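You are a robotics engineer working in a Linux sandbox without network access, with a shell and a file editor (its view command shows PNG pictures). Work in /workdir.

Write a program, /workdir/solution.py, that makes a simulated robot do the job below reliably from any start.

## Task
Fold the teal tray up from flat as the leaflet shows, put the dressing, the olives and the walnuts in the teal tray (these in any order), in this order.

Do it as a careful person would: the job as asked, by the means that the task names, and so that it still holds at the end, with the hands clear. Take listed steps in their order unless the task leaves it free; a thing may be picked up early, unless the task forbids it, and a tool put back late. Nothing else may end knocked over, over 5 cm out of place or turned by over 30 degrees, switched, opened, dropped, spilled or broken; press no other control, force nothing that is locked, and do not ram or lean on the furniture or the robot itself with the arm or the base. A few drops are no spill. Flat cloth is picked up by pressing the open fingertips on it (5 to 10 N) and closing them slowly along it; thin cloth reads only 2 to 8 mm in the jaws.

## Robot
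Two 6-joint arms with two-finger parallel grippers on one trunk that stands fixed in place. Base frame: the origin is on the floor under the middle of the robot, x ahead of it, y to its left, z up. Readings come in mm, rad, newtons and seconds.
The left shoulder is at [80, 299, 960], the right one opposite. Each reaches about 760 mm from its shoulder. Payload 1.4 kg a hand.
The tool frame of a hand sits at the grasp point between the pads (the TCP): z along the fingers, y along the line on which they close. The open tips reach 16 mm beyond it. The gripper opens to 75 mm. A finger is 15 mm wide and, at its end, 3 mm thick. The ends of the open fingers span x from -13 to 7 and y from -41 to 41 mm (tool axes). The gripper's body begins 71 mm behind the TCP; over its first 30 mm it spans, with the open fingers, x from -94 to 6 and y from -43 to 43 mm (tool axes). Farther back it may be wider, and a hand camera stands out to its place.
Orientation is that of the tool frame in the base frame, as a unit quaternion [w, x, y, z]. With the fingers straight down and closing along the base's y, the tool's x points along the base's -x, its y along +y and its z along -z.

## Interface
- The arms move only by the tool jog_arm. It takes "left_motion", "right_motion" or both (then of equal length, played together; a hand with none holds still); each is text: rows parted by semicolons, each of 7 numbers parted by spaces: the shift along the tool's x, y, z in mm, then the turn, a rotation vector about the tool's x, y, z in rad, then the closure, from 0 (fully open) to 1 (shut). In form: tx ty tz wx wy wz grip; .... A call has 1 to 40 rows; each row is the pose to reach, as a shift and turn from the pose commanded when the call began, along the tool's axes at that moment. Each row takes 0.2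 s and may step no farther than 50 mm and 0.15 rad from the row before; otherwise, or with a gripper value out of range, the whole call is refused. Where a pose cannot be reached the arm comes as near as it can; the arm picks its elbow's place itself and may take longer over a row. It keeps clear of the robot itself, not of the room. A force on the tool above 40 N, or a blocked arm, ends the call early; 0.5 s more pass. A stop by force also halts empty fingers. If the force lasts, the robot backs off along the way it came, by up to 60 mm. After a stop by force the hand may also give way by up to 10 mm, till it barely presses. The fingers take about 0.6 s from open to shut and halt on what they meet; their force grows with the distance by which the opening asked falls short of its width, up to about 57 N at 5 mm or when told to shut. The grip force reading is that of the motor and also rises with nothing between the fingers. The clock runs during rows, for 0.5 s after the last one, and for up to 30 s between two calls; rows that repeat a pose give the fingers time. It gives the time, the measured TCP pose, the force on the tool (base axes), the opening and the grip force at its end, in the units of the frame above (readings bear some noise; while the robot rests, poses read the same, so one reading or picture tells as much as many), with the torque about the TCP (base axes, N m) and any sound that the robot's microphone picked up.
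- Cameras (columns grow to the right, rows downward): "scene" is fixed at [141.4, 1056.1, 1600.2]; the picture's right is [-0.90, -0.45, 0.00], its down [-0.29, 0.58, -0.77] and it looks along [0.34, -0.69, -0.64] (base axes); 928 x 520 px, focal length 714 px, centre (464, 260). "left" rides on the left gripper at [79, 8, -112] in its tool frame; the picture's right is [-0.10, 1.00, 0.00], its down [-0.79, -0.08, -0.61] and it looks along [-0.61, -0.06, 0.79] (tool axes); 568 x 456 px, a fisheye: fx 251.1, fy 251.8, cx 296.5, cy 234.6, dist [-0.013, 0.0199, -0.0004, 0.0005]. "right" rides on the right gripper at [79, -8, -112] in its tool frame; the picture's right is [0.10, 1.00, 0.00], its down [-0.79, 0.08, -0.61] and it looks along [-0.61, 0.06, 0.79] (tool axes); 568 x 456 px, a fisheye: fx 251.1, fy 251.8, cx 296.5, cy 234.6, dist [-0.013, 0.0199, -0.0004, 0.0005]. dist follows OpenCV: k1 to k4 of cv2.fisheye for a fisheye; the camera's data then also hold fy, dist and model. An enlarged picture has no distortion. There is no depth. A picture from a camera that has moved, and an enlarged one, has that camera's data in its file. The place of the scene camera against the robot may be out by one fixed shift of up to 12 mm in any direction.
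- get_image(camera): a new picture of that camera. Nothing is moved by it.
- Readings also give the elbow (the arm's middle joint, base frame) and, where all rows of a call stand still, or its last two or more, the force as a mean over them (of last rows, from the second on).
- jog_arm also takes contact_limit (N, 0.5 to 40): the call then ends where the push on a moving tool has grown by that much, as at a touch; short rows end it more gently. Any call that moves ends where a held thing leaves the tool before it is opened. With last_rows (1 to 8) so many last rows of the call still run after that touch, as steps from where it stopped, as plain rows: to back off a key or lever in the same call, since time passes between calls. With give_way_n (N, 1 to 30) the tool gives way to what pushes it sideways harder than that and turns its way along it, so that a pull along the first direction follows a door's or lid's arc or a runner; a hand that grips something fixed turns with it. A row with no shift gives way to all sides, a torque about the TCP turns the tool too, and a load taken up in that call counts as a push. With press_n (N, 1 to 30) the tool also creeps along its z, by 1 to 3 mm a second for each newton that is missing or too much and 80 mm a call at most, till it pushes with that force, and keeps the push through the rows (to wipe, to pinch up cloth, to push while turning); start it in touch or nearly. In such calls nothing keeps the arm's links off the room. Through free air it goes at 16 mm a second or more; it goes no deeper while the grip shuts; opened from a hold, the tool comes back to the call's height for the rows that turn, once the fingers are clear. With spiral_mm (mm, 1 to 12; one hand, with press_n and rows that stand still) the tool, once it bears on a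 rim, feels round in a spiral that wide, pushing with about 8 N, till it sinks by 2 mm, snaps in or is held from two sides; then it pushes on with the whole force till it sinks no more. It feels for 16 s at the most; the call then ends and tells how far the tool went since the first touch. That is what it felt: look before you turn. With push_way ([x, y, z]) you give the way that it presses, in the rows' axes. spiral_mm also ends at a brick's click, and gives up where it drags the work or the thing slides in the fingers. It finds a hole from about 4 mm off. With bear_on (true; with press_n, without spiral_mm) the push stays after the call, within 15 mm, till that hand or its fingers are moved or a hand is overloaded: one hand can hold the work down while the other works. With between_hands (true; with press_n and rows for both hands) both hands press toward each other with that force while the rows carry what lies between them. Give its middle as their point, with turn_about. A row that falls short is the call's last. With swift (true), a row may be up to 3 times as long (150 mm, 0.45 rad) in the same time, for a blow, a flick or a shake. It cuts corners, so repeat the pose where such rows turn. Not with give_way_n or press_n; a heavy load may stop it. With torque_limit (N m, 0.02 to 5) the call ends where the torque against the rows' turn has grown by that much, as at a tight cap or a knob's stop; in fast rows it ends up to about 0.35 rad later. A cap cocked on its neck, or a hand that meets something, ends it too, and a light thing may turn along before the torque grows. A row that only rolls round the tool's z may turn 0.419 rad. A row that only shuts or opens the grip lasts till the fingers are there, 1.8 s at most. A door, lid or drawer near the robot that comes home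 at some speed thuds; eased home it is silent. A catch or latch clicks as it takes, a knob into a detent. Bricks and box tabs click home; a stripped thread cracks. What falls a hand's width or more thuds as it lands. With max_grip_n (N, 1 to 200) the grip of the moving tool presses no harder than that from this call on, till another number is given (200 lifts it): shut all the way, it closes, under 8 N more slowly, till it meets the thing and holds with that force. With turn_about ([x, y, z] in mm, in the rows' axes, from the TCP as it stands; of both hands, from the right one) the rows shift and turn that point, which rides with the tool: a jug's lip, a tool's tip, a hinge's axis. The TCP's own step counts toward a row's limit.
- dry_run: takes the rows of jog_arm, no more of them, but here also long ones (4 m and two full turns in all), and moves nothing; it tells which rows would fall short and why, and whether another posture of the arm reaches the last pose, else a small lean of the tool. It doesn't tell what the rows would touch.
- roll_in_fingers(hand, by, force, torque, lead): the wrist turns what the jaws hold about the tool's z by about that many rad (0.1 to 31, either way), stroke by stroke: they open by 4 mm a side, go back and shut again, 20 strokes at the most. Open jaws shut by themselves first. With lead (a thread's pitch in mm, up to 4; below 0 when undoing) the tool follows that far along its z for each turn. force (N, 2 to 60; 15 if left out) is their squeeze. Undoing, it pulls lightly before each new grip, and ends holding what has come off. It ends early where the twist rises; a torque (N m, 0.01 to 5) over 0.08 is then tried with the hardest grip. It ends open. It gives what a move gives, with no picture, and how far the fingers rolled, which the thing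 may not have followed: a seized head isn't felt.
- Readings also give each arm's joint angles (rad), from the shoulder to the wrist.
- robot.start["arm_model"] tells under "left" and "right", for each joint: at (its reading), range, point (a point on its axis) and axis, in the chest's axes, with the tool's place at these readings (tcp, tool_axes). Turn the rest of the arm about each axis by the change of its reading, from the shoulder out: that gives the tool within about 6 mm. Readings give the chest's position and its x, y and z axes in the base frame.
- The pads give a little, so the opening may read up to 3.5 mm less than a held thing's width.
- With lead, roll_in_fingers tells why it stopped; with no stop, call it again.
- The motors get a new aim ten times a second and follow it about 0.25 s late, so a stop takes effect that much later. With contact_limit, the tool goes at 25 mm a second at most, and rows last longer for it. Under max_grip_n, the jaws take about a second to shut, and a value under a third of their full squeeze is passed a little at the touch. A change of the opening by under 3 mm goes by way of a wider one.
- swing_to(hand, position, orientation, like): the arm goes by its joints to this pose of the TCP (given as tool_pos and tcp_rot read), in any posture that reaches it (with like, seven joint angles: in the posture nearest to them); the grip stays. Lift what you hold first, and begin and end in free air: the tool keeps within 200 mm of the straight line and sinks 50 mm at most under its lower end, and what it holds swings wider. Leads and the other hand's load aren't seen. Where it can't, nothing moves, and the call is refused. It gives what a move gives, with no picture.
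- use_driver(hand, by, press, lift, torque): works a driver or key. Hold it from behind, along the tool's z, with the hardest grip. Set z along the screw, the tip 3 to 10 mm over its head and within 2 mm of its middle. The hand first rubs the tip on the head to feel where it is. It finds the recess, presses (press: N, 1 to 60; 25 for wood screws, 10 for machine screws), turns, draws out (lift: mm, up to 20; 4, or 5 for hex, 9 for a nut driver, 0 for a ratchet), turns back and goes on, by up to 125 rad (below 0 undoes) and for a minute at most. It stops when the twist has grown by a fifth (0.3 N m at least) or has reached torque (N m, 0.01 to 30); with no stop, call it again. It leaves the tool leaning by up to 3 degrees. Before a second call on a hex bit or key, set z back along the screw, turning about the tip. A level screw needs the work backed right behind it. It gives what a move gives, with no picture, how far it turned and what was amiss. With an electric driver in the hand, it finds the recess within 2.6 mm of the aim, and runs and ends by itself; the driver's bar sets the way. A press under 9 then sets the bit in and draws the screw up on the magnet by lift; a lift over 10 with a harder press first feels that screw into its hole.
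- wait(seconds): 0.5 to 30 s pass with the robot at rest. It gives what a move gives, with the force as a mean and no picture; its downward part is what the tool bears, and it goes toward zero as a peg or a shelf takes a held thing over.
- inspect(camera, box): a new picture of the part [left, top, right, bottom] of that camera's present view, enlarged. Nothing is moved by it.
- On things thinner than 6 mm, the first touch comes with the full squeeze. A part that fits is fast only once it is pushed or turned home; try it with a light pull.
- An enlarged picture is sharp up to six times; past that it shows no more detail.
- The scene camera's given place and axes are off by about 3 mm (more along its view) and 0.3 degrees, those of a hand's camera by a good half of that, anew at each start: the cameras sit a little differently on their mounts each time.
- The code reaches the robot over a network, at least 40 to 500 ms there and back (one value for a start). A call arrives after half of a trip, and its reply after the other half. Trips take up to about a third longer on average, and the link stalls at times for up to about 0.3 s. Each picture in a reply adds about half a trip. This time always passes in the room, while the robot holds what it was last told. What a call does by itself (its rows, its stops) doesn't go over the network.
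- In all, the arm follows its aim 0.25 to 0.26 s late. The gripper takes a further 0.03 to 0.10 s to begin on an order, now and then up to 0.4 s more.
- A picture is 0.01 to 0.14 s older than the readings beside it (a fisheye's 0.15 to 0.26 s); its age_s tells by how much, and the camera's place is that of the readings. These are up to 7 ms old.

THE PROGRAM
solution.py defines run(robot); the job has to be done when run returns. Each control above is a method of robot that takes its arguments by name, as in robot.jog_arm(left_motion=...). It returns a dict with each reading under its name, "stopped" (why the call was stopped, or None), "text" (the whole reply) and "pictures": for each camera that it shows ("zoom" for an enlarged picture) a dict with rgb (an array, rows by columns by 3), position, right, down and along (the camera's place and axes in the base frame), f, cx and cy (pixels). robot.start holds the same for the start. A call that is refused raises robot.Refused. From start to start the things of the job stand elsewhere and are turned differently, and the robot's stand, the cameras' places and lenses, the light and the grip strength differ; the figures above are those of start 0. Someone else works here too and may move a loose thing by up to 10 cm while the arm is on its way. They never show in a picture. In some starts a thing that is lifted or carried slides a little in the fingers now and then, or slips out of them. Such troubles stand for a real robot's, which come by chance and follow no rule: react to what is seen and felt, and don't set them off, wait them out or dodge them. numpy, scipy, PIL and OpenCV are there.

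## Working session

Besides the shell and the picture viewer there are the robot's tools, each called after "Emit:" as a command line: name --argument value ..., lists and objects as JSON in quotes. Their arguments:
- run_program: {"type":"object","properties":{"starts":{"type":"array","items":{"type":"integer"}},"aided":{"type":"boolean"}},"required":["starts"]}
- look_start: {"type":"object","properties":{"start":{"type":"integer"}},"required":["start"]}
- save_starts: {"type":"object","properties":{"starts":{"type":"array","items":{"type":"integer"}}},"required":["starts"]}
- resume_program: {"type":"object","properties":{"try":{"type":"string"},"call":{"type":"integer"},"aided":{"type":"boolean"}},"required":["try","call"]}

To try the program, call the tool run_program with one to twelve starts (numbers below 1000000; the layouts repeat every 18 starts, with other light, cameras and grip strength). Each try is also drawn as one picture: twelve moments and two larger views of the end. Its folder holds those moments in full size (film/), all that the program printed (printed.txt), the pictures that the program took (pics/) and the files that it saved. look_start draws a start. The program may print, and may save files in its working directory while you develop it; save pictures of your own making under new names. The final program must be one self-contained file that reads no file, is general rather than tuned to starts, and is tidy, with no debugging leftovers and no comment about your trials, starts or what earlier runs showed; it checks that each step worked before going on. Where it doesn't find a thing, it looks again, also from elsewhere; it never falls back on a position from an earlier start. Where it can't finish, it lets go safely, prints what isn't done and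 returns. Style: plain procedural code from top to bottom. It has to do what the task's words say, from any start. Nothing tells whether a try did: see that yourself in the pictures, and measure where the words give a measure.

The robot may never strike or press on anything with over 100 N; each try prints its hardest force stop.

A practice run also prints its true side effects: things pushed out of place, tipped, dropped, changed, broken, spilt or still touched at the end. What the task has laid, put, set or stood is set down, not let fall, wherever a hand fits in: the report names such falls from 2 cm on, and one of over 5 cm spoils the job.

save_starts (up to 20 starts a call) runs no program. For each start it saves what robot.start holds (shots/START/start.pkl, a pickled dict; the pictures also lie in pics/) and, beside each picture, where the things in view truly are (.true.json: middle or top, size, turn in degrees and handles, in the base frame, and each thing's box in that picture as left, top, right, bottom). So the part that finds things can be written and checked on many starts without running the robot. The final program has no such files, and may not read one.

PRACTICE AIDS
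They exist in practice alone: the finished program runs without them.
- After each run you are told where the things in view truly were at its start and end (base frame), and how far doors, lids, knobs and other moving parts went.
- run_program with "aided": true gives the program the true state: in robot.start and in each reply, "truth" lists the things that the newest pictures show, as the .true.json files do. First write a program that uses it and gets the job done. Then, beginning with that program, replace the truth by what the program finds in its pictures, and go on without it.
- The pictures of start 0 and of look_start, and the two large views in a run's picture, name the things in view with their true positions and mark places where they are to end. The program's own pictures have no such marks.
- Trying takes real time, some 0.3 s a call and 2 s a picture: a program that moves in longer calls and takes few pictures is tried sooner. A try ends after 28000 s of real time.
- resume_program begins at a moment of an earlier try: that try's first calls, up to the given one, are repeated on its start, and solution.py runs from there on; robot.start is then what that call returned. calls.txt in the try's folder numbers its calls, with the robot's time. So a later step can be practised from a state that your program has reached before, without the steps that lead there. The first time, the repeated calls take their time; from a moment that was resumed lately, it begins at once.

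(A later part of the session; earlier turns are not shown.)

```bash
cd /workdir/dev; ls -la; cat lib.py
```

```text
total 108
drwxr-xr-x 2 agent agent 4096 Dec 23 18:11 .
drwxr-xr-x 8 agent agent 4096 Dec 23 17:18 ..
-rw-r--r-- 1 agent agent 1722 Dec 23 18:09 col.py
-rw-r--r-- 1 agent agent  691 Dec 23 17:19 e1.py
-rw-r--r-- 1 agent agent 1127 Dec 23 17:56 e10.py
-rw-r--r-- 1 agent agent 1407 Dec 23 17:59 e11.py
-rw-r--r-- 1 agent agent 1086 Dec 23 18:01 e12.py
-rw-r--r-- 1 agent agent 1071 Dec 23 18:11 e13.py
-rw-r--r-- 1 agent agent 1133 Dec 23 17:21 e2.py
-rw-r--r-- 1 agent agent 1241 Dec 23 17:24 e3.py
-rw-r--r-- 1 agent agent 1093 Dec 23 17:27 e4.py
-rw-r--r-- 1 agent agent  844 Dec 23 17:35 e5.py
-rw-r--r-- 1 agent agent  987 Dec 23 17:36 e6.py
-rw-r--r-- 1 agent agent 1309 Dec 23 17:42 e7.py
-rw-r--r-- 1 agent agent  650 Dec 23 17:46 e8.py
-rw-r--r-- 1 agent agent 1411 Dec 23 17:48 e9.py
-rw-r--r-- 1 agent agent  583 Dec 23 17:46 fitk.py
-rw-r--r-- 1 agent agent 8462 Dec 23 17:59 lib.py
-rwxr-xr-x 1 agent agent  103 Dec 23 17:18 mk.sh
-rw-r--r-- 1 agent agent 1802 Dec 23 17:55 ortho.py
-rw-r--r-- 1 agent agent 2433 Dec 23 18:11 st.py
-rw-r--r-- 1 agent agent  738 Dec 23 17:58 t1.py
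-rw-r--r-- 1 agent agent  979 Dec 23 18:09 t2.py
-rw-r--r-- 1 agent agent 8150 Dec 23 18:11 vis.py
import numpy as np, cv2, json, pickle
from scipy.spatial.transform import Rotation as Rot
np.set_printoptions(precision=1,suppress=True,linewidth=200)
A=np.array
def unit(v): v=A(v,float); return v/np.linalg.norm(v)
def rv(v): return cv2.Rodrigues(A(v,float))[0]
def lg(R): return Rot.from_matrix(R).as_rotvec()
def pose(p,R):
    T=np.eye(4); T[:3,:3]=R; T[:3,3]=p; return T
def axes(z,x=None,y=None):
    z=unit(z)
    if x is not None:
        y=unit(np.cross(z,x)); x=np.cross(y,z)
    else:
        x=unit(np.cross(y,z)); y=np.cross(z,x)
    return np.stack([x,y,z],1)
def Rx(d): return rv([np.radians(d),0,0])
def Ry(d): return rv([0,np.radians(d),0])
def Rz(d): return rv([0,0,np.radians(d)])
def tr(x,y,z): return pose([x,y,z],np.eye(3))
inv=np.linalg.inv
DOWN=np.diag([-1.,1,-1])
def qpose(r,h):
    w,x,y,z=r[h+'_tcp_rot']; return pose(r[h+'_tool_pos'],Rot.from_quat([x,y,z,w]).as_matrix())
J=[0,1,3,4,5,6]
class Arm:
    def __init__(s,m,chest=(0,0,960)):
        s.at=A(m['at'])[J]; s.rng=A(m['range'])[J]; s.pt=A(m['point'])[J]+chest; s.ax=A(m['axis'])[J]
        s.ax/=np.linalg.norm(s.ax,axis=1)[:,None]
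        s.T0=pose(A(m['tcp'])+chest,Rot.from_matrix(A(m['tool_axes']).T).as_matrix())
    def fk(s,q):
        R=np.eye(3);t=np.zeros(3);P=[];X=[]
        for i in range(6):
            p=R@s.pt[i]+t; a=R@s.ax[i]; P.append(p);X.append(a)
            D=rv(a*(q[i]-s.at[i])); R=D@R; t=D@(t-p)+p
        return pose(t,R)@s.T0,A(P),A(X)
    def ik(s,T,q=None,n=60):
        q=s.at.copy() if q is None else A(q,float)
        for k in range(n):
            F,P,X=s.fk(q)
            e=np.r_[T[:3,3]-F[:3,3],200*cv2.Rodrigues(T[:3,:3]@F[:3,:3].T)[0].ravel()]
            if np.linalg.norm(e)<0.05: break
            Jm=np.r_[np.cross(X,F[:3,3]-P).T,200*X.T]
            dq=np.linalg.solve(Jm.T@Jm+25*np.eye(6),Jm.T@e)
            dq*=min(1,0.4/np.abs(dq).max())
            q=np.clip(q+dq,s.rng[:,0],s.rng[:,1])
        return q,np.linalg.norm(e)
def project(c,P):
    d=A(P,float)-c['position']; x=d@c['right']; y=d@c['down']; z=d@c['along']
    if c.get('model')=='fisheye':
        r=np.hypot(x,y)+1e-9; t=np.arctan2(r,z); k=c['dist']; td=t*(1+k[0]*t**2+k[1]*t**4+k[2]*t**6+k[3]*t**8)
        return np.stack([c['cx']+c['f']*td*x/r,c['cy']+c['fy']*td*y/r],-1)
    return np.stack([c['cx']+c['f']*x/z,c['cy']+c['f']*y/z],-1)
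class S: pass
def init(robot):
    S.robot=robot; S.r=robot.start; S.scene=robot.start['pictures'].get('scene') 
    S.cmd={h:qpose(S.r,h) for h in('left','right')}
    S.grip={h:0. if S.r[h+'_finger_gap']>70 else 1. if S.r[h+'_finger_gap']<4 else 1-S.r[h+'_finger_gap']/75 for h in('left','right')}
    S.truth=robot.start.get('truth')
    S.model=robot.start.get('arm_model',MODEL); S.arm={h:Arm(S.model[h]) for h in('left','right')}
def took(r):
    if 'left_tool_pos' in r: S.r=r
    if r.get('truth'): S.truth=r['truth']
    return r
def meas(h): return qpose(S.r,h)
def interp(Ta,Tb,f):
    return pose(Ta[:3,3]*(1-f)+Tb[:3,3]*f,Ta[:3,:3]@rv(lg(Ta[:3,:3].T@Tb[:3,:3])*f))
def go(left=None,right=None,step=30,turn=0.12,hold=0,**kw):
    """each hand: list of poses or (pose,grip)"""
    paths={h:(p if isinstance(p,list) else [p]) for h,p in(('left',left),('right',right)) if p is not None}
    n=max(len(p) for p in paths.values()); rows={h:[] for h in paths}
    cur={h:(S.cmd[h],S.grip[h]) for h in paths}
    for i in range(n):
        nxt={}
        for h,p in paths.items():
            e=p[min(i,len(p)-1)]
            nxt[h]=(cur[h][0] if e[0] is None else e[0],e[1]) if isinstance(e,tuple) else (e,cur[h][1])
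        m=1
        for h in paths:
            D=inv(cur[h][0])@nxt[h][0]
            m=max(m,int(np.ceil(np.linalg.norm(D[:3,3])/step)),int(np.ceil(np.linalg.norm(lg(D[:3,:3]))/turn)))
        for k in range(1,m+1):
            for h in paths: rows[h].append((interp(cur[h][0],nxt[h][0],k/m),cur[h][1]+(nxt[h][1]-cur[h][1])*k/m))
        cur=nxt
    for h in paths: rows[h]+=[rows[h][-1]]*hold
    N=len(next(iter(rows.values())))
    i=0
    while i<N:
        j=min(N,i+40)
        for h in paths:
            for k in range(i,j):
                if np.linalg.norm(lg(S.cmd[h][:3,:3].T@rows[h][k][0][:3,:3]))>1.2: j=max(k,i+1); break
        args={}
        for h in paths:
            I=inv(S.cmd[h]); L=[]
            for T,g in rows[h][i:j]:
                D=I@T; L.append(' '.join('%.2f'%v for v in D[:3,3])+' '+' '.join('%.5f'%v for v in lg(D[:3,:3]))+' %.3f'%g)
            args[h+'_motion']='; '.join(L)
        r=took(S.robot.jog_arm(**args,**kw))
        for h in paths: S.cmd[h],S.grip[h]=rows[h][j-1]
        for h in paths: LOG.append((h,S.cmd[h],meas(h),joints(h),S.r[h+'_wrist_force'],S.r[h+'_moment'],r['stopped']))
        extra=[l for l in r['text'].split('\n') if not l.startswith(('left_','right_','chest','time_s','left joints','right joints','stops so far'))]
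        if extra: print('   !',extra)
        if r['stopped'] or 'out of reach' in r['text']:
            for h in paths: S.cmd[h]=meas(h)
            return r
        i=j
    return r
def show(h,tag=''):
    M=meas(h); C=S.cmd[h]
    print(tag,h[0],'t',S.r['time_s'],'p',M[:3,3],'m-c',M[:3,3]-C[:3,3],np.degrees(lg(M[:3,:3]@C[:3,:3].T)),'F',S.r[h+'_wrist_force'],'gap',S.r[h+'_finger_gap'])
def pic(cam): return took(S.robot.get_image(camera=cam))['pictures'][cam]
def zoom(P,half=60):
    if S.scene is None: S.scene=pic('scene')
    c=S.scene; q=project(c,P); s=half*c['f']/np.linalg.norm(A(P)-c['position'])
    b=[max(0,q[0]-s*1.78),max(0,q[1]-s),min(927,q[0]+s*1.78),min(519,q[1]+s)]
    return took(S.robot.inspect(camera='scene',box=[int(v) for v in b]))['pictures']['zoom']
def thing(n):
    for t in S.truth:
        if t['name']==n: return t
def angles():
    t=thing('teal tray')
    s=' '.join('%s=%.0f'%(''.join(w[0] for w in x['name'].split()[2:]),x['now']) for x in sorted(S.truth,key=lambda x:x['name']) if 'now' in x)
    return (str((t['centre'],t['yaw'],t['tilt'])) if t else '')+' '+s
def trayframe():
    t=thing('teal tray'); a=(t['yaw'])%180
    return pose([t['centre'][0],t['centre'][1],740.],Rz(a))
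def tip(P,R,off=(-2,0,16)): return pose(A(P,float)-R@A(off,float),R)
def up(T,d): return tr(0,0,d)@T
def lean(az,deg,roll=0):
    """fingers lean by deg from straight down, pointing toward azimuth az; roll 0: camera beneath"""
    return Rz(az)@Ry(-deg)@DOWN@Rz(roll)
def swing(h,T):
    w=Rot.from_matrix(T[:3,:3]).as_quat()
    took(S.robot.swing_to(hand=h,position=[float(v) for v in T[:3,3]],orientation=[float(w[3]),float(w[0]),float(w[1]),float(w[2])]))
    S.cmd[h]=T

LOG=[]
KP=A([400,400,400,17,15,11.])*1000
def joints(h): return A(S.r[h+'_joint angles'])[J]
def loaded(h,T,F,off=(-2,0,16)):
    """the command that leaves the hand at T while its point off presses with F"""
    arm=S.arm[h]; q,e=arm.ik(T,joints(h)); F0,P,X=arm.fk(q); p=F0[:3,:3]@A(off,float)+F0[:3,3]
    return arm.fk(q+np.cross(X,p-P)@A(F,float)/KP)[0]@inv(F0)@T
def savelog(): pickle.dump((LOG,S.model),open('log.pkl','wb'))
MODEL={'left': {'at': [0.68818, 0.13422, 0.0, 1.54409, 1.46311, 1.56731, 0.68557], 'range': [[-2.58309, 3.01942], [-1.53589, 2.05949], [0.0, 0.0], [0.03491, 3.05433], [-1.53589, 1.53589], [0.03491, 3.10669], [-2.05949, 2.05949]], 'point': [[60.0, 300.0, -40.9], [75.4, 287.3, 0.0], [75.4, 287.3, 0.0], [102.7, 264.8, 261.6], [295.9, 106.0, 295.0], [326.4, 81.0, 221.0], [295.8, 106.0, 185.7]], 'axis': [[0.0, 0.0, -1.0], [0.6351, 0.7724, 0.0], [0.0, 0.0, 0.0], [0.6351, 0.7724, 0.0], [0.6351, 0.7724, 0.0], [0.7724, -0.6351, 0.0002], [0.002, 0.0028, 1.0]], 'slides': [False, False, False, False, False, False, False], 'tcp': [251.5, 105.7, 54.8], 'tool_axes': [[-1.0, 0.0027, 0.002], [0.0026, 1.0, -0.0028], [-0.002, -0.0028, -1.0]]}, 'right': {'at': [-0.58922, 0.07854, 0.0, 1.68599, 1.37445, 1.57795, -0.58661], 'range': [[-2.58309, 3.01942], [-1.53589, 2.05949], [0.0, 0.0], [0.03491, 3.05433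], [-1.53589, 1.53589], [0.03491, 3.10669], [-2.05949, 2.05949]], 'point': [[60.0, -300.0, -40.9], [76.6, -311.1, 0.0], [76.6, -311.1, 0.0], [93.9, -322.6, 263.2], [303.4, -462.6, 274.9], [336.3, -484.7, 201.0], [303.4, -463.0, 165.6]], 'axis': [[0.0, 0.0, 1.0], [0.5556, 0.8314, 0.0], [0.0, 0.0, 0.0], [0.5556, 0.8314, 0.0], [0.5556, 0.8314, 0.0], [-0.8314, 0.5556, -0.0027], [-0.0017, -0.0074, -1.0]], 'slides': [False, False, False, False, False, False, False], 'tcp': [259.2, -463.8, 34.7], 'tool_axes': [[-1.0, 0.0026, 0.0017], [0.0026, 1.0, -0.0074], [-0.0017, -0.0074, -1.0]]}}
```

```bash
cd /workdir/dev; cat vis.py st.py e13.py
```

```text
TH=1.5
def panels(a):
    """a: dict of angles in degrees; gives [(name, T, polygon, free-edge flags)] in the tray frame; polygons are flat (u,v)"""
    def hinge(p,ax,d): 
        R=rv(A(ax,float)*np.radians(d)); p=A([p[0],p[1],TH/2]); return pose(p-R@p,R)
    out=[('base',np.eye(4),[(105.3,46),(-105.3,46),(-105.3,-46),(105.3,-46)],[0,0,0,0])]
    for s in(1,-1):
        Tw=hinge((0,46*s),(s,0,0),a.get(('wall',s),0))
        out.append((('wall',s),Tw,[(103,46*s),(103,88*s),(-103,88*s),(-103,46*s)],[0,1,0,0]))
        for e in(1,-1):
            Te=Tw@hinge((103*e,0),(0,-e,0),a.get(('ear',e,s),0))
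            out.append((('ear',e,s),Te,[(u*e,v*s) for u,v in[(103,48.3),(141,48.3),(145,52.3),(145,70.5),(120,85.5),(103,86.5)]],[1,1,1,1,1,0]))
        To=hinge((105.3*s,0),(0,-s,0),a.get(('outer',s),0))
        Tt=To@hinge((147.4*s,0),(0,-s,0),a.get(('top',s),0))
        Ti=Tt@hinge((152.1*s,0),(0,-s,0),a.get(('inner',s),0))
        out.append((('outer',s),To,[(105.3*s,47),(147.4*s,47),(147.4*s,-47),(105.3*s,-47)],[1,0,1,0]))
        out.append((('top',s),Tt,[(147.4*s,44),(152.1*s,44),(152.1*s,-44),(147.4*s,-44)],[1,0,1,0]))
        out.append((('inner',s),Ti,[(u*s,v) for u,v in[(152.1,44),(192.8,41),(192.8,11),(192.8,-11),(192.8,-41),(152.1,-44)]],[1,1,0,1,1,0]))
    return out
def xf(T,P): return A(P,float)@T[:3,:3].T+T[:3,3]
def campose(c): return pose(c['position'],Rot.from_matrix(np.stack([c['right'],c['down'],c['along']],1)).as_matrix())
def tealmask(c):
    f=cv2.GaussianBlur(c['rgb'].astype(np.float32),(0,0),1.0)
    return (f[...,1]>1.28*f[...,0]+5)&(f[...,2]>0.95*f[...,0]+3)
def outline_samples(a,spacing=4):
    """points on the flat blank, their outward directions and their panel numbers"""
    P=[];N=[];K=[]
    for k,(name,T,poly,free) in enumerate(panels(a)):
        poly=A(poly,float); mid=poly.mean(0)
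        for i in range(len(poly)):
            p,q=poly[i],poly[(i+1)%len(poly)]; L=np.linalg.norm(q-p)
            if L<6: continue
            n=A([q[1]-p[1],p[0]-q[0]])/L; n*=np.sign(n@(p-mid))
            for f in np.linspace(2/L,1-2/L,max(2,int(L/spacing))):
                P.append([*(p+(q-p)*f),TH/2]);N.append([*(q-p)/L,*n]);K.append(k)
    return A(P),A(N),A(K)
SAMP=outline_samples({})
def drawmask(c,B,a,k=1):
    m=np.zeros(c['rgb'].shape[:2],np.uint8)
    for name,T,poly,free in panels(a):
        poly=A(poly,float); pts=np.concatenate([np.linspace(poly[i],poly[(i+1)%len(poly)],8,endpoint=False) for i in range(len(poly))])
        for z in(0,TH):
            q=project(c,xf(B@T,np.c_[pts,np.full(len(pts),z)]))
            cv2.fillPoly(m,[np.clip(q*16,-3e4,3e4).astype(np.int32)],1,shift=4)
    return m
def sample(img,q):
    return cv2.remap(img,q[...,0].astype(np.float32),q[...,1].astype(np.float32),cv2.INTER_LINEAR,borderMode=cv2.BORDER_CONSTANT,borderValue=0)
def edgepoints(c,B,a,reach):
    """silhouette points of the model, and the pixel where each is seen"""
    P,N,K=SAMP; Ts=A([B@p[1] for p in panels(a)])[K]
    X=lambda p:np.einsum('nij,nj->ni',Ts[:,:3,:3],p)+Ts[:,:3,3]
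    z=np.zeros((len(P),1))
    q=project(c,X(P)); t=project(c,X(P+np.c_[N[:,:2],z]))-q; o=project(c,X(P+np.c_[N[:,2:],z]))-q; w=project(c,X(P+[0,0,1.]))-q
    n=np.c_[t[:,1],-t[:,0]]/(np.linalg.norm(t,axis=1)[:,None]+1e-9); n*=np.sign((n*o).sum(1))[:,None]
    side=np.sign((n*w).sum(1))*TH/2; P=P+np.c_[z,z,side]; q=q+w*side[:,None]
    m=drawmask(c,B,a).astype(np.float32)
    scale=c['f']/np.linalg.norm(X(P)-c['position'],axis=1)
    ok=np.ones(len(P),bool)
    for d in(2.5,4,6): ok&=sample(m,(q+n*np.maximum(d,d*scale*0.8)[:,None])[None])[0]<0.01
    ok&=sample(m,(q-n*4)[None])[0]>0.5
    ok&=((X(P)-c['position'])@c['along']>10)
    P,K,q,n=P[ok],K[ok],q[ok],n[ok]
    if not len(P): return P,K,q,n
    if 'teal' not in c: c['teal']=tealmask(c).astype(np.float32); c['f32']=cv2.GaussianBlur(c['rgb'].astype(np.float32),(0,0),0.6)
    g=max(3,int(round(2.5*np.median(scale[ok]))))
    s=np.arange(-reach-g-2,reach+g+2.1); Q=q[:,None]+s[None,:,None]*n[:,None]
    teal=sample(c['teal'],Q)>0.5; col=sample(c['f32'],Q); red=col[...,0]
    i=np.arange(g+2,len(s)-g-2)
    rin=red[:,i-g]; rout=red[:,i+g]
    good=teal[:,i-g]&teal[:,i-g-1]&~teal[:,i+g]&~teal[:,i+g+1]&(rout>1.45*rin+6)&(col[:,i+g,1]>0.8*col[:,i-g,1])
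    grad=(red[:,i+1]-red[:,i-1])/(rout-rin+1e-3)
    score=np.where(good,np.minimum(grad,1.0)*(rout-rin)/(rout+1)*(1-0.5*np.abs(s[i])/reach),0)
    j=score.argmax(1); r=np.arange(len(P)); ok=score[r,j]>0.08; j=i[j]
    ii=j[:,None]+np.arange(-2,3); gr=np.maximum(red[r[:,None],ii+1]-red[r[:,None],ii-1],0)**2+1e-6
    off=(gr*s[ii]).sum(1)/gr.sum(1)
    return P[ok],K[ok],(q+n*off[:,None])[ok],n[ok]
def fit(c,B,a={},free=(),prior=(30,30,10,0.08,0.08,0.2),reaches=(40,30,20,12,8,5,4,3),about=None):
    """fit the tray's pose B (and the angles named in free) to one picture"""
    a=dict(a); B0=B.copy(); a0=dict(a); x=np.zeros(6+len(free)); sig=np.r_[prior,[25]*len(free)]
    o=B0[:3,3] if about is None else about
    def state(x):
        R=rv(x[3:6]); return pose(o+x[:3]-R@o,R)@B0,{**a0,**{k:a0.get(k,0)+v for k,v in zip(free,x[6:])}}
    for reach in reaches:
        P,K,q,n=edgepoints(c,*state(x),reach)
        if len(P)<8: return B0,a0,dict(n=0,rms=9,sd=sig)
        def res(x):
            Bx,ax=state(x); Ts=A([Bx@p[1] for p in panels(ax)])[K]
            return ((project(c,np.einsum('nij,nj->ni',Ts[:,:3,:3],P)+Ts[:,:3,3])-q)*n).sum(1)
        r=res(x); Jm=np.stack([(res(x+np.eye(len(x))[i]*sig[i]*1e-3)-r)/1e-3 for i in range(len(x))],1)
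        dx=np.zeros(len(x))
        for sc in (reach,reach/2,reach/4,reach/5,reach/5):
            e=r+Jm@dx; s0=max(0.7,sc); w=1/(1+(e/s0)**2)**2/s0**2/4
            H=Jm.T@(Jm*w[:,None])+np.eye(len(x))
            dx=np.linalg.solve(H,-Jm.T@(w*r)-x/sig)
        x=x+dx*sig
    e=res(x); inl=np.abs(e)<1.5
    return *state(x),dict(n=int(inl.sum()),of=len(e),rms=round(float(np.sqrt(np.mean(e[inl]**2))),2),sd=np.sqrt(np.diag(inv(H)))*sig,q=q,inl=inl)
def overlay(c,B,a,info=None,name=None,K=2):
    im=cv2.resize((255*(c['rgb']/255.)**0.7).astype(np.uint8),None,fx=K,fy=K,interpolation=cv2.INTER_CUBIC)
    for nm,T,poly,free in panels(a):
        poly=A(poly,float); pts=np.concatenate([np.linspace(poly[i],poly[(i+1)%len(poly)],8,endpoint=False) for i in range(len(poly))])
        q=project(c,xf(B@T,np.c_[pts,np.full(len(pts),TH/2)]))
        cv2.polylines(im,[np.clip(((q+0.5)*K-0.5)*16,-1e5,1e5).astype(np.int32)],True,(255,0,0),1,cv2.LINE_AA,shift=4)
    if info and 'q' in info:
        for p,k in zip(info['q'],info['inl']): cv2.circle(im,tuple(((p+0.5)*K).astype(int)),2,(255,255,0) if k else (255,0,255),-1)
    if name: cv2.imwrite(name,im[...,::-1])
    return im
S.B={};S.a={}
def sync(*hs):
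    for h in hs or('left','right'): S.cmd[h]=meas(h)
def look(h,free=(),tag=None,quiet=False,**kw):
    c=pic(h); B,a,info=fit(c,S.B[h],S.a,free,**kw); S.B[h]=B; S.a=a
    if not quiet or info["n"]<30 or info["rms"]>0.4: print("look",h,info['n'],info.get('of'),info['rms'],'tip in tray',xf(inv(B)@meas(h),[-2,0,16]),{k:round(a[k]) for k in free})
    if tag: overlay(c,B,a,info,'ov_%s.png'%tag)
    return B
def tshow(h,tag='',off=(-2,0,16)):
    I=inv(S.B[h]); print(tag,h[0],'tip',xf(I@meas(h),off),'cmd',xf(I@S.cmd[h],off),'F',I[:3,:3]@S.r[h+'_wrist_force'],'gap',S.r[h+'_finger_gap'],angles() if S.truth else '')
def tang():
    """true angles keyed as in the model, for the frame S.B"""
    B=S.B['left']; out={}
    for x in S.truth:
        if 'now' in x:
            p=xf(inv(B),x['pivot']); n=x['name']; u,v=int(np.sign(p[0])),int(np.sign(p[1]))
            k=('ear',u,v) if 'ear' in n else ('outer',u) if 'outer' in n else ('top',u) if 'top' in n else ('inner',u) if 'inner' in n else ('wall',v)
            out[k]=x['now']
    return out
def angles():
    a=tang(); t=thing('teal tray'); g=lambda *k:'%.0f'%a[k] if k in a else '?'
    return '%s %s t%s| W %s %s | +e %s %s o%s t%s i%s | -e %s %s o%s t%s i%s'%(*(([int(v) for v in t['centre']],int(t['yaw']),t['tilt']) if t else '???'),g('wall',1),g('wall',-1),*[x for e in(1,-1) for x in(g('ear',e,1),g('ear',e,-1),g('outer',e),g('top',e),g('inner',e))])
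TIP=A([-2,0,16.])
def glide(h,path,grip=None,speed=45,hold=2,**kw):
    """smooth free move through the poses of path"""
    path=[S.cmd[h]]+(path if isinstance(path,list) else [path])
    L=np.r_[0,np.cumsum([max(np.linalg.norm(b[:3,3]-a[:3,3]),330*np.linalg.norm(lg(a[:3,:3].T@b[:3,:3])),1e-3) for a,b in zip(path,path[1:])])]
    n=int(np.ceil(L[-1]*1.5/speed))+1; rows=[]
    for f in np.arange(1,n+1)/n:
        s=L[-1]*f*f*(3-2*f); i=min(np.searchsorted(L,s,'right')-1,len(path)-2)
        rows.append((interp(path[i],path[i+1],(s-L[i])/(L[i+1]-L[i])),S.grip[h] if grip is None else grip))
    return go(**{h:rows},step=49,turn=0.148,hold=hold,**kw)
def at(h,u,v,z,R,off=TIP): return S.B[h]@tip([u,v,z],R,off)
def push(h,u,v,z,R,F,off=TIP): return loaded(h,at(h,u,v,z,R,off),S.B[h][:3,:3]@A(F,float),off)
def arrive(h,u,v,z,R,free=(),tol=2,off=TIP,**kw):
    for k in range(4):
        glide(h,at(h,u,v,z,R,off),**kw); sync(h); look(h,free,quiet=True)
        e=xf(inv(S.B[h])@meas(h),off)-[u,v,z]
        if np.linalg.norm(e)<tol: break
    return e
def yaw(B): return np.degrees(np.arctan2(B[1,0],B[0,0]))
def drag(goal):
    h='left'
    for k in range(3):
        B=S.B[h]; p=xf(B,[150,0,0]); r=np.hypot(p[0]-60,p[1]-300)
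        R=lean(-90,np.clip((r-380)/4.5,0,35))
        glide(h,at(h,150,0,70,R),grip=0.08); sync(h); look(h,quiet=True)
        arrive(h,150,0,12,R,tol=3); B=S.B[h]
        d=goal[:2]-B[:2,3]; a=90-yaw(B); print('drag',d,a)
        if np.linalg.norm(d)<12 and abs(a)<4: break
        go(left=[at(h,150,0,1.5,R),push(h,150,0,1.5,R,[0,0,-10])],step=5,hold=1); tshow(h)
        n=int(max(np.linalg.norm(d)/14,abs(a)/3.5))+2; rows=[]
        for f in np.arange(1,n+1)/n:
            f=f*f*(3-2*f); S.B[h]=pose(B[:3,3]+np.r_[d*f,0],Rz(a*f)@B[:3,:3]); rows.append(push(h,150,0,1.5,R,[0,0,-10]))
        go(left=rows,hold=1); tshow(h)
        go(left=[at(h,150,0,1.5,R),at(h,150,0,30,R)],step=10)
    glide(h,at(h,150,0,90,R),grip=1)
def hold(u,v,R,F=28):
    h='right'
    arrive(h,u,v,50,R,tol=30,grip=1); arrive(h,u,v,10,R,tol=4)
    go(right=[at(h,u,v,1.5,R)]+[push(h,u,v,1.5,R,[0,0,-F*f]) for f in(0.2,0.45,0.7,1)],step=40,hold=1); tshow(h,'hold')
def wallarc(s,u,R,angles,H,r=42,low=0):
    rows=[]
    for a in angles:
        c,n=np.cos(np.radians(a)),np.sin(np.radians(a)); Fc=min(a/5,2.5+a/60)
        rows.append(push('left',u,s*(46+r*c+2.3),r*n-low,R,[0,s*(-H*c-Fc*n),-H*n+Fc*c]))
    return rows
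EDGE={541:355,381:155,413:245,507:300,437:250,330:150,499:300,329:150,460:300,440:300,375:170,461:300,459:255,405:220,371:200,482:305,500:285,442:250}
def run(robot):
    init(robot)
    B=trayframe(); S.B={'left':B,'right':B}
    xc=max(330,EDGE[int(round(B[0,3]))]+90)
    drag(A([xc,210]))
    h='left'; glide(h,at(h,180,-60,130,lean(-45,0)))
    S.B['right']=trayframe()
    glide('right',[up(S.cmd['right'],20),at('right',-40,0,150,lean(0,42))],grip=1)
    hold(-25,0,lean(0,42))
    R=lean(0,0)
    for s in(-1,1):
        k=('wall',s)
        glide(h,[at(h,70,s*100,110,R)]); arrive(h,30,s*98,30,R,tol=30)
        for H in(10,14,10,18):
            arrive(h,30,s*95,5,R)
            go(left=[at(h,30,s*94,0,R),push(h,30,s*94,0,R,[0,0,-5])],step=4); tshow(h,'down')
            go(left=[push(h,30,s*90,0,R,[0,-s*H*f,-4]) for f in(0.4,0.8,1,1)]+wallarc(s,30,R,(4,12,22,32,40),H),step=49); tshow(h,'lift %d'%H)
            go(left=[at(h,30,s*97,24,R)],step=20); tshow(h,'free'); S.a[k]=tang()[k]
            if S.a[k]>5: break
        glide(h,[at(h,70,s*100,110,R)])
```

```bash
cd /workdir; ls runs; ls runs/022_start2 runs/022_start2/film; cat runs/022_start2/printed.txt | cut -c1-260 | head -70
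```

```text
002_start12
003_start12
004_start2
005_start2
006_start2
007_start2
008_start2
009_start2
010_start2
011_start2
012_start2
013_start2
014_start2
015_start2
016_start2
017_start2
018_start2
019_start2
020_start17
021_start17
022_start17
022_start2
runs/022_start2:
calls.txt
film
film.png
pics
printed.txt
solution.py

runs/022_start2/film:
00_0s.png
01_11s.png
02_22s.png
03_34s.png
04_45s.png
05_58s.png
06_70s.png
07_80s.png
08_92s.png
09_103s.png
10_115s.png
11_126s.png
drag [-78.5  93.1] -7.870285370906444
 l tip [150.3   0.2   0.7] cmd [150.5  -3.1  -2.6] F [-0.7  0.4 13.7] gap 69.0 [413, 118, 741] -82 t0| W 0 0 | +e 0 0 o-0 t-0 i0 | -e -0 -0 o-0 t-0 i?
 l tip [137.5 -13.9   1.7] cmd [149.7  -3.5  -1.7] F [-8.4 -4.5 20.3] gap 68.2 [365, 192, 741] -86 t0| W 0 0 | +e 0 0 o-0 t-0 i0 | -e 0 0 o0 t0 i?
drag [-24.8  14.2] -3.3825954714719444
 l tip [149.4  -1.8   1.4] cmd [149.9  -3.4  -1.8] F [1.  0.5 8.4] gap 69.0 [360, 197, 741] -86 t0| W 0 0 | +e 0 0 o0 t-0 i0 | -e 0 0 o0 t0 i?
 l tip [142.8 -12.2   2.2] cmd [149.7  -3.5  -1.6] F [-5.7 -3.7 14.5] gap 68.5 [352, 201, 741] -88 t0| W 0 0 | +e 0 0 o-0 t-0 i0 | -e 0 0 o0 t0 i?
drag [-13.2   7. ] -1.3243696622087953
 l tip [150.7   0.5   1.8] cmd [149.8  -3.4  -1.8] F [ 0.3 -1.7 14.3] gap 69.0 [348, 204, 741] -88 t0| W 0 0 | +e 0 0 o0 t-0 i0 | -e 0 0 o0 t0 i?
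 l tip [146.2  -7.8   1.7] cmd [149.7  -3.5  -1.6] F [-5.2 -2.7 16.4] gap 68.6 [348, 204, 741] -88 t0| W 0 0 | +e 0 0 o-0 t-0 i0 | -e 0 0 o0 t0 i?
hold r tip [-30.2   4.9  -4.7] cmd [-81.2  26.3 -42.3] F [-1.1  0.3 24.4] gap 0.0 [347, 207, 741] -88 t0| W 0 0 | +e ? 0 o0 t-0 i0 | -e 0 0 o0 t0 i0
down l tip [ 31.3 -92.2  -2. ] cmd [ 32.7 -91.9  -2.7] F [-0.2  2.   2. ] gap 0.0 [347, 207, 741] -88 t0| W 0 0 | +e ? 0 o0 t-0 i0 | -e 0 0 o0 t0 i0
   ! ['left hand out of reach, approached as far as the arm can: row 6 (row 6: the arm would meet the other arm; short by 7.0 mm and 0.0 rad)']
lift 10 l tip [ 31.2 -83.7   0.2] cmd [ 31.2 -83.7   0.2] F [ 0.2 -7.6 -2.3] gap 0.0 [347, 207, 741] -88 t0| W 0 3 | +e ? 0 o0 t-0 i0 | -e 0 0 o0 t0 i0
   ! ['left hand out of reach, approached as far as the arm can: row 1 (row 1: the arm would meet the other arm; short by 11.0 mm and 0.017 rad)']
free l tip [ 31.1 -83.8   1.4] cmd [ 31.1 -83.8   1.4] F [ 1.3 -7.  -1.4] gap 0.0 [347, 207, 741] -88 t0| W 0 4 | +e ? 0 o0 t-0 i0 | -e 0 0 o0 t0 i0
down l tip [ 29.9 -91.8  -0.6] cmd [ 32.7 -91.9  -2.7] F [ 0.4 -1.8  6.5] gap 0.0 [347, 207, 741] -88 t0| W 0 0 | +e ? 0 o0 t-0 i0 | -e 0 0 o0 t0 i0
   ! ['left hand out of reach, approached as far as the arm can: row 6 (row 6: the arm would meet the other arm; short by 8.0 mm and 0.0 rad)']
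lift 14 l tip [ 30.5 -81.8  -0.5] cmd [ 30.5 -81.8  -0.5] F [ 1.1 -9.2  2.3] gap 0.0 [346, 207, 741] -88 t0| W 0 0 | +e ? 0 o0 t-0 i0 | -e 0 1 o0 t0 i0
   ! ['left hand out of reach, approached as far as the arm can: row 1 (row 1: the arm would meet the other arm; short by 14.0 mm and 0.017 rad)']
free l tip [ 30.7 -81.6  -0.7] cmd [ 30.7 -81.6  -0.7] F [ 0.6 -9.5  2.4] gap 0.0 [345, 207, 741] -88 t0| W 0 -0 | +e ? 0 o0 t-0 i0 | -e 0 1 o0 t0 i0
down l tip [ 31.3 -88.2  -0.9] cmd [ 32.7 -92.   -2.7] F [-0.4 -4.4  5.7] gap 0.0 [345, 207, 741] -88 t0| W 0 -0 | +e ? 0 o0 t-0 i0 | -e 0 1 o0 t0 i0
   ! ['stopped in row 3 (right hand): the force on the tool passed its limit at 40 N (the readings are from after the stop); the commanded pose is now the measured one']
lift 10 l tip [ 31.5 -92.7   0.7] cmd [ 31.5 -92.7   0.7] F [0.6 2.5 0.9] gap 0.0 [342, 207, 741] -86 t0| W 0 0 | +e 0 0 o0 t-0 i? | -e 0 1 o1 t0 i0
free l tip [ 30.  -90.6  22.4] cmd [ 30. -97.  24.] F [ 1.1  1.4 -0.7] gap 0.0 [342, 207, 741] -86 t0| W 0 0 | +e 0 0 o0 t-0 i? | -e 0 1 o1 t0 i0
down l tip [ 33.1 -92.   -1. ] cmd [ 32.8 -92.   -2.6] F [-0.  -0.1  1.4] gap 0.0 [342, 207, 741] -86 t0| W 0 0 | +e 0 0 o0 t-0 i? | -e 0 1 o1 t0 i0
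lift 18 l tip [37.1 -5.7 28.1] cmd [37.2 -6.2 26.7] F [ 0.7 -2.2 -1.7] gap 0.0 [303, 197, 741] -68 t0| W 0 0 | +e 0 ? o0 t-0 i? | -e 1 1 o1 t0 i0
free l tip [ 29.2 -97.5  24.4] cmd [ 30. -97.  24.] F [-0.3  1.7  1. ] gap 0.0 [303, 197, 741] -68 t0| W 0 0 | +e 0 ? o0 t-0 i? | -e 1 1 o1 t0 i0
look left 7 22 0.71 tip in tray [44.9 53.5 35.3] {}
   ! ["left hand out of reach, approached as far as the arm can: row 3 (row 3: the arm would meet the robot's body; short by 9.0 mm and 0.0 rad)"]
   ! ["left hand out of reach, approached as far as the arm can: row 2 (row 2: the arm would meet the robot's body; short by 11.0 mm and 0.087 rad)"]
   ! ["left hand out of reach, approached as far as the arm can: row 1 (row 1: the arm would meet the robot's body; short by 3.0 mm and 0.035 rad)"]
   ! ["left hand out of reach, approached as far as the arm can: row 2 (row 2: the arm would meet the robot's body; short by 11.0 mm and 0.105 rad)"]
   ! ["left hand out of reach, approached as far as the arm can: row 1 (row 1: the arm would meet the robot's body; short by 3.0 mm and 0.035 rad)"]
   ! ["left hand out of reach, approached as far as the arm can: row 1 (row 1: the arm would meet the robot's body; short by 4.0 mm and 0.035 rad)"]
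down l tip [50.7 81.1 24.9] cmd [50.7 81.1 24.9] F [-0.5  0.4  0.8] gap 0.0 [303, 197, 741] -68 t0| W -0 0 | +e 0 ? o0 t-0 i0 | -e 1 1 o0 t0 i0
   ! ["left hand out of reach, approached as far as the arm can: row 1 (row 1: the arm would meet the robot's body; short by 11.0 mm and 0.105 rad)"]
lift 10 l tip [50.7 81.1 24.9] cmd [50.7 81.1 24.9] F [0.2 0.3 1. ] gap 0.0 [303, 197, 741] -68 t0| W -0 0 | +e 0 ? o0 t-0 i0 | -e 1 1 o0 t0 i0
   ! ["left hand out of reach, approached as far as the arm can: row 1 (row 1: the arm would meet the robot's body; short by 8.0 mm and 0.105 rad)"]
free l tip [50.7 81.1 24.9] cmd [50.7 81.1 24.9] F [-0.3 -1.   0.6] gap 0.0 [303, 197, 741] -68 t0| W -0 0 | +e 0 ? o0 t-0 i0 | -e 1 1 o0 t0 i0
   ! ["left hand out of reach, approached as far as the arm can: row 1 (row 1: the arm would meet the robot's body; short by 3.0 mm and 0.035 rad)"]
   ! ["left hand out of reach, approached as far as the arm can: row 1 (row 1: the arm would meet the robot's body; short by 3.0 mm and 0.035 rad)"]
   ! ["left hand out of reach, approached as far as the arm can: row 1 (row 1: the arm would meet the robot's body; short by 4.0 mm and 0.035 rad)"]
   ! ["left hand out of reach, approached as far as the arm can: row 1 (row 1: the arm would meet the robot's body; short by 3.0 mm and 0.035 rad)"]
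   ! ["left hand out of reach, approached as far as the arm can: row 1 (row 1: the arm would meet the robot's body; short by 3.0 mm and 0.035 rad)"]
down l tip [50.9 81.3 22.6] cmd [50.9 81.3 22.6] F [-0.   0.   1.2] gap 0.0 [303, 197, 741] -68 t0| W -0 0 | +e 0 ? o0 t-0 i0 | -e 1 1 o0 t0 i0
   ! ["left hand out of reach, approached as far as the arm can: row 1 (row 1: the arm would meet the robot's body; short by 12.0 mm and 0.105 rad)"]
lift 14 l tip [50.9 81.3 22.6] cmd [50.9 81.3 22.6] F [ 0.9 -0.7  0.7] gap 0.0 [303, 197, 741] -68 t0| W -0 0 | +e 0 ? o0 t-0 i0 | -e 1 1 o0 t0 i0
   ! ["left hand out of reach, approached as far as the arm can: row 1 (row 1: the arm would meet the robot's body; short by 8.0 mm and 0.087 rad)"]
free l tip [50.9 81.3 22.6] cmd [50.9 81.3 22.6] F [-0.3  0.6  0.7] gap 0.0 [303, 197, 741] -68 t0| W -0 0 | +e 0 ? o0 t-0 i0 | -e 1 1 o0 t0 i0
   ! ["left hand out of reach, approached as far as the arm can: row 1 (row 1: the arm would meet the robot's body; short by 3.0 mm and 0.035 rad)"]
   ! ["left hand out of reach, approached as far as the arm can: row 2 (row 2: the arm would meet the robot's body; short by 11.0 mm and 0.105 rad)"]
   ! ["left hand out of reach, approached as far as the arm can: row 2 (row 2: the arm would meet the robot's body; short by 10.0 mm and 0.105 rad)"]
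   ! ["left hand out of reach, approached as far as the arm can: row 2 (row 2: the arm would meet the robot's body; short by 12.0 mm and 0.105 rad)"]
   ! ["left hand out of reach, approached as far as the arm can: row 1 (row 1: the arm would meet the robot's body; short by 3.0 mm and 0.035 rad)"]
down l tip [51.2 81.4 21.2] cmd [51.2 81.4 21.2] F [1.  1.  0.8] gap 0.0 [303, 197, 741] -68 t0| W -0 0 | +e 0 ? o0 t-0 i0 | -e 1 1 o0 t0 i0
   ! ["left hand out of reach, approached as far as the arm can: row 1 (row 1: the arm would meet the robot's body; short by 11.0 mm and 0.105 rad)"]
lift 10 l tip [51.2 81.4 21.2] cmd [51.2 81.4 21.2] F [ 0.7 -0.1 -1.4] gap 0.0 [303, 197, 741] -68 t0| W -0 0 | +e 0 ? o0 t-0 i0 | -e 1 1 o0 t0 i0
   ! ["left hand out of reach, approached as far as the arm can: row 1 (row 1: the arm would meet the robot's body; short by 9.0 mm and 0.087 rad)"]
free l tip [51.2 81.4 21.2] cmd [51.2 81.4 21.2] F [-0.3  0.1  0.7] gap 0.0 [303, 197, 741] -68 t0| W -0 0 | +e 0 ? o0 t-0 i0 | -e 1 1 o0 t0 i0
   ! ["left hand out of reach, approached as far as the arm can: row 1 (row 1: the arm would meet the robot's body; short by 3.0 mm and 0.035 rad)"]
   ! ["left hand out of reach, approached as far as the arm can: row 1 (row 1: the arm would meet the robot's body; short by 3.0 mm and 0.035 rad)"]
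   ! ["left hand out of reach, approached as far as the arm can: row 1 (row 1: the arm would meet the robot's body; short by 3.0 mm and 0.035 rad)"]
   ! ["left hand out of reach, approached as far as the arm can: row 2 (row 2: the arm would meet the robot's body; short by 10.0 mm and 0.105 rad)"]
   ! ["left hand out of reach, approached as far as the arm can: row 1 (row 1: the arm would meet the robot's body; short by 3.0 mm and 0.035 rad)"]
down l tip [51.6 81.4 20.8] cmd [51.6 81.4 20.8] F [-0.2 -0.6  0. ] gap 0.0 [303, 197, 741] -68 t0| W -0 0 | +e 0 ? o0 t-0 i0 | -e 1 1 o0 t0 i0
   ! ["left hand out of reach, approached as far as the arm can: row 1 (row 1: the arm would meet the robot's body; short by 13.0 mm and 0.105 rad)"]
lift 18 l tip [51.6 81.4 20.8] cmd [51.6 81.4 20.8] F [ 0.4 -1.   1.1] gap 0.0 [303, 197, 741] -68 t0| W -0 0 | +e 0 ? o0 t-0 i0 | -e 1 1 o0 t0 i0
   ! ["left hand out of reach, approached as far as the arm can: row 1 (row 1: the arm would meet the robot's body; short by 9.0 mm and 0.105 rad)"]
free l tip [51.6 81.4 20.8] cmd [51.6 81.4 20.8] F [0.2 0.2 1. ] gap 0.0 [303, 197, 741] -68 t0| W -0 0 | +e 0 ? o0 t-0 i0 | -e 1 1 o0 t0 i0
   ! ["left hand out of reach, approached as far as the arm can: row 1 (row 1: the arm would meet the robot's body; short by 10.0 mm and 0.035 rad)"]
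```

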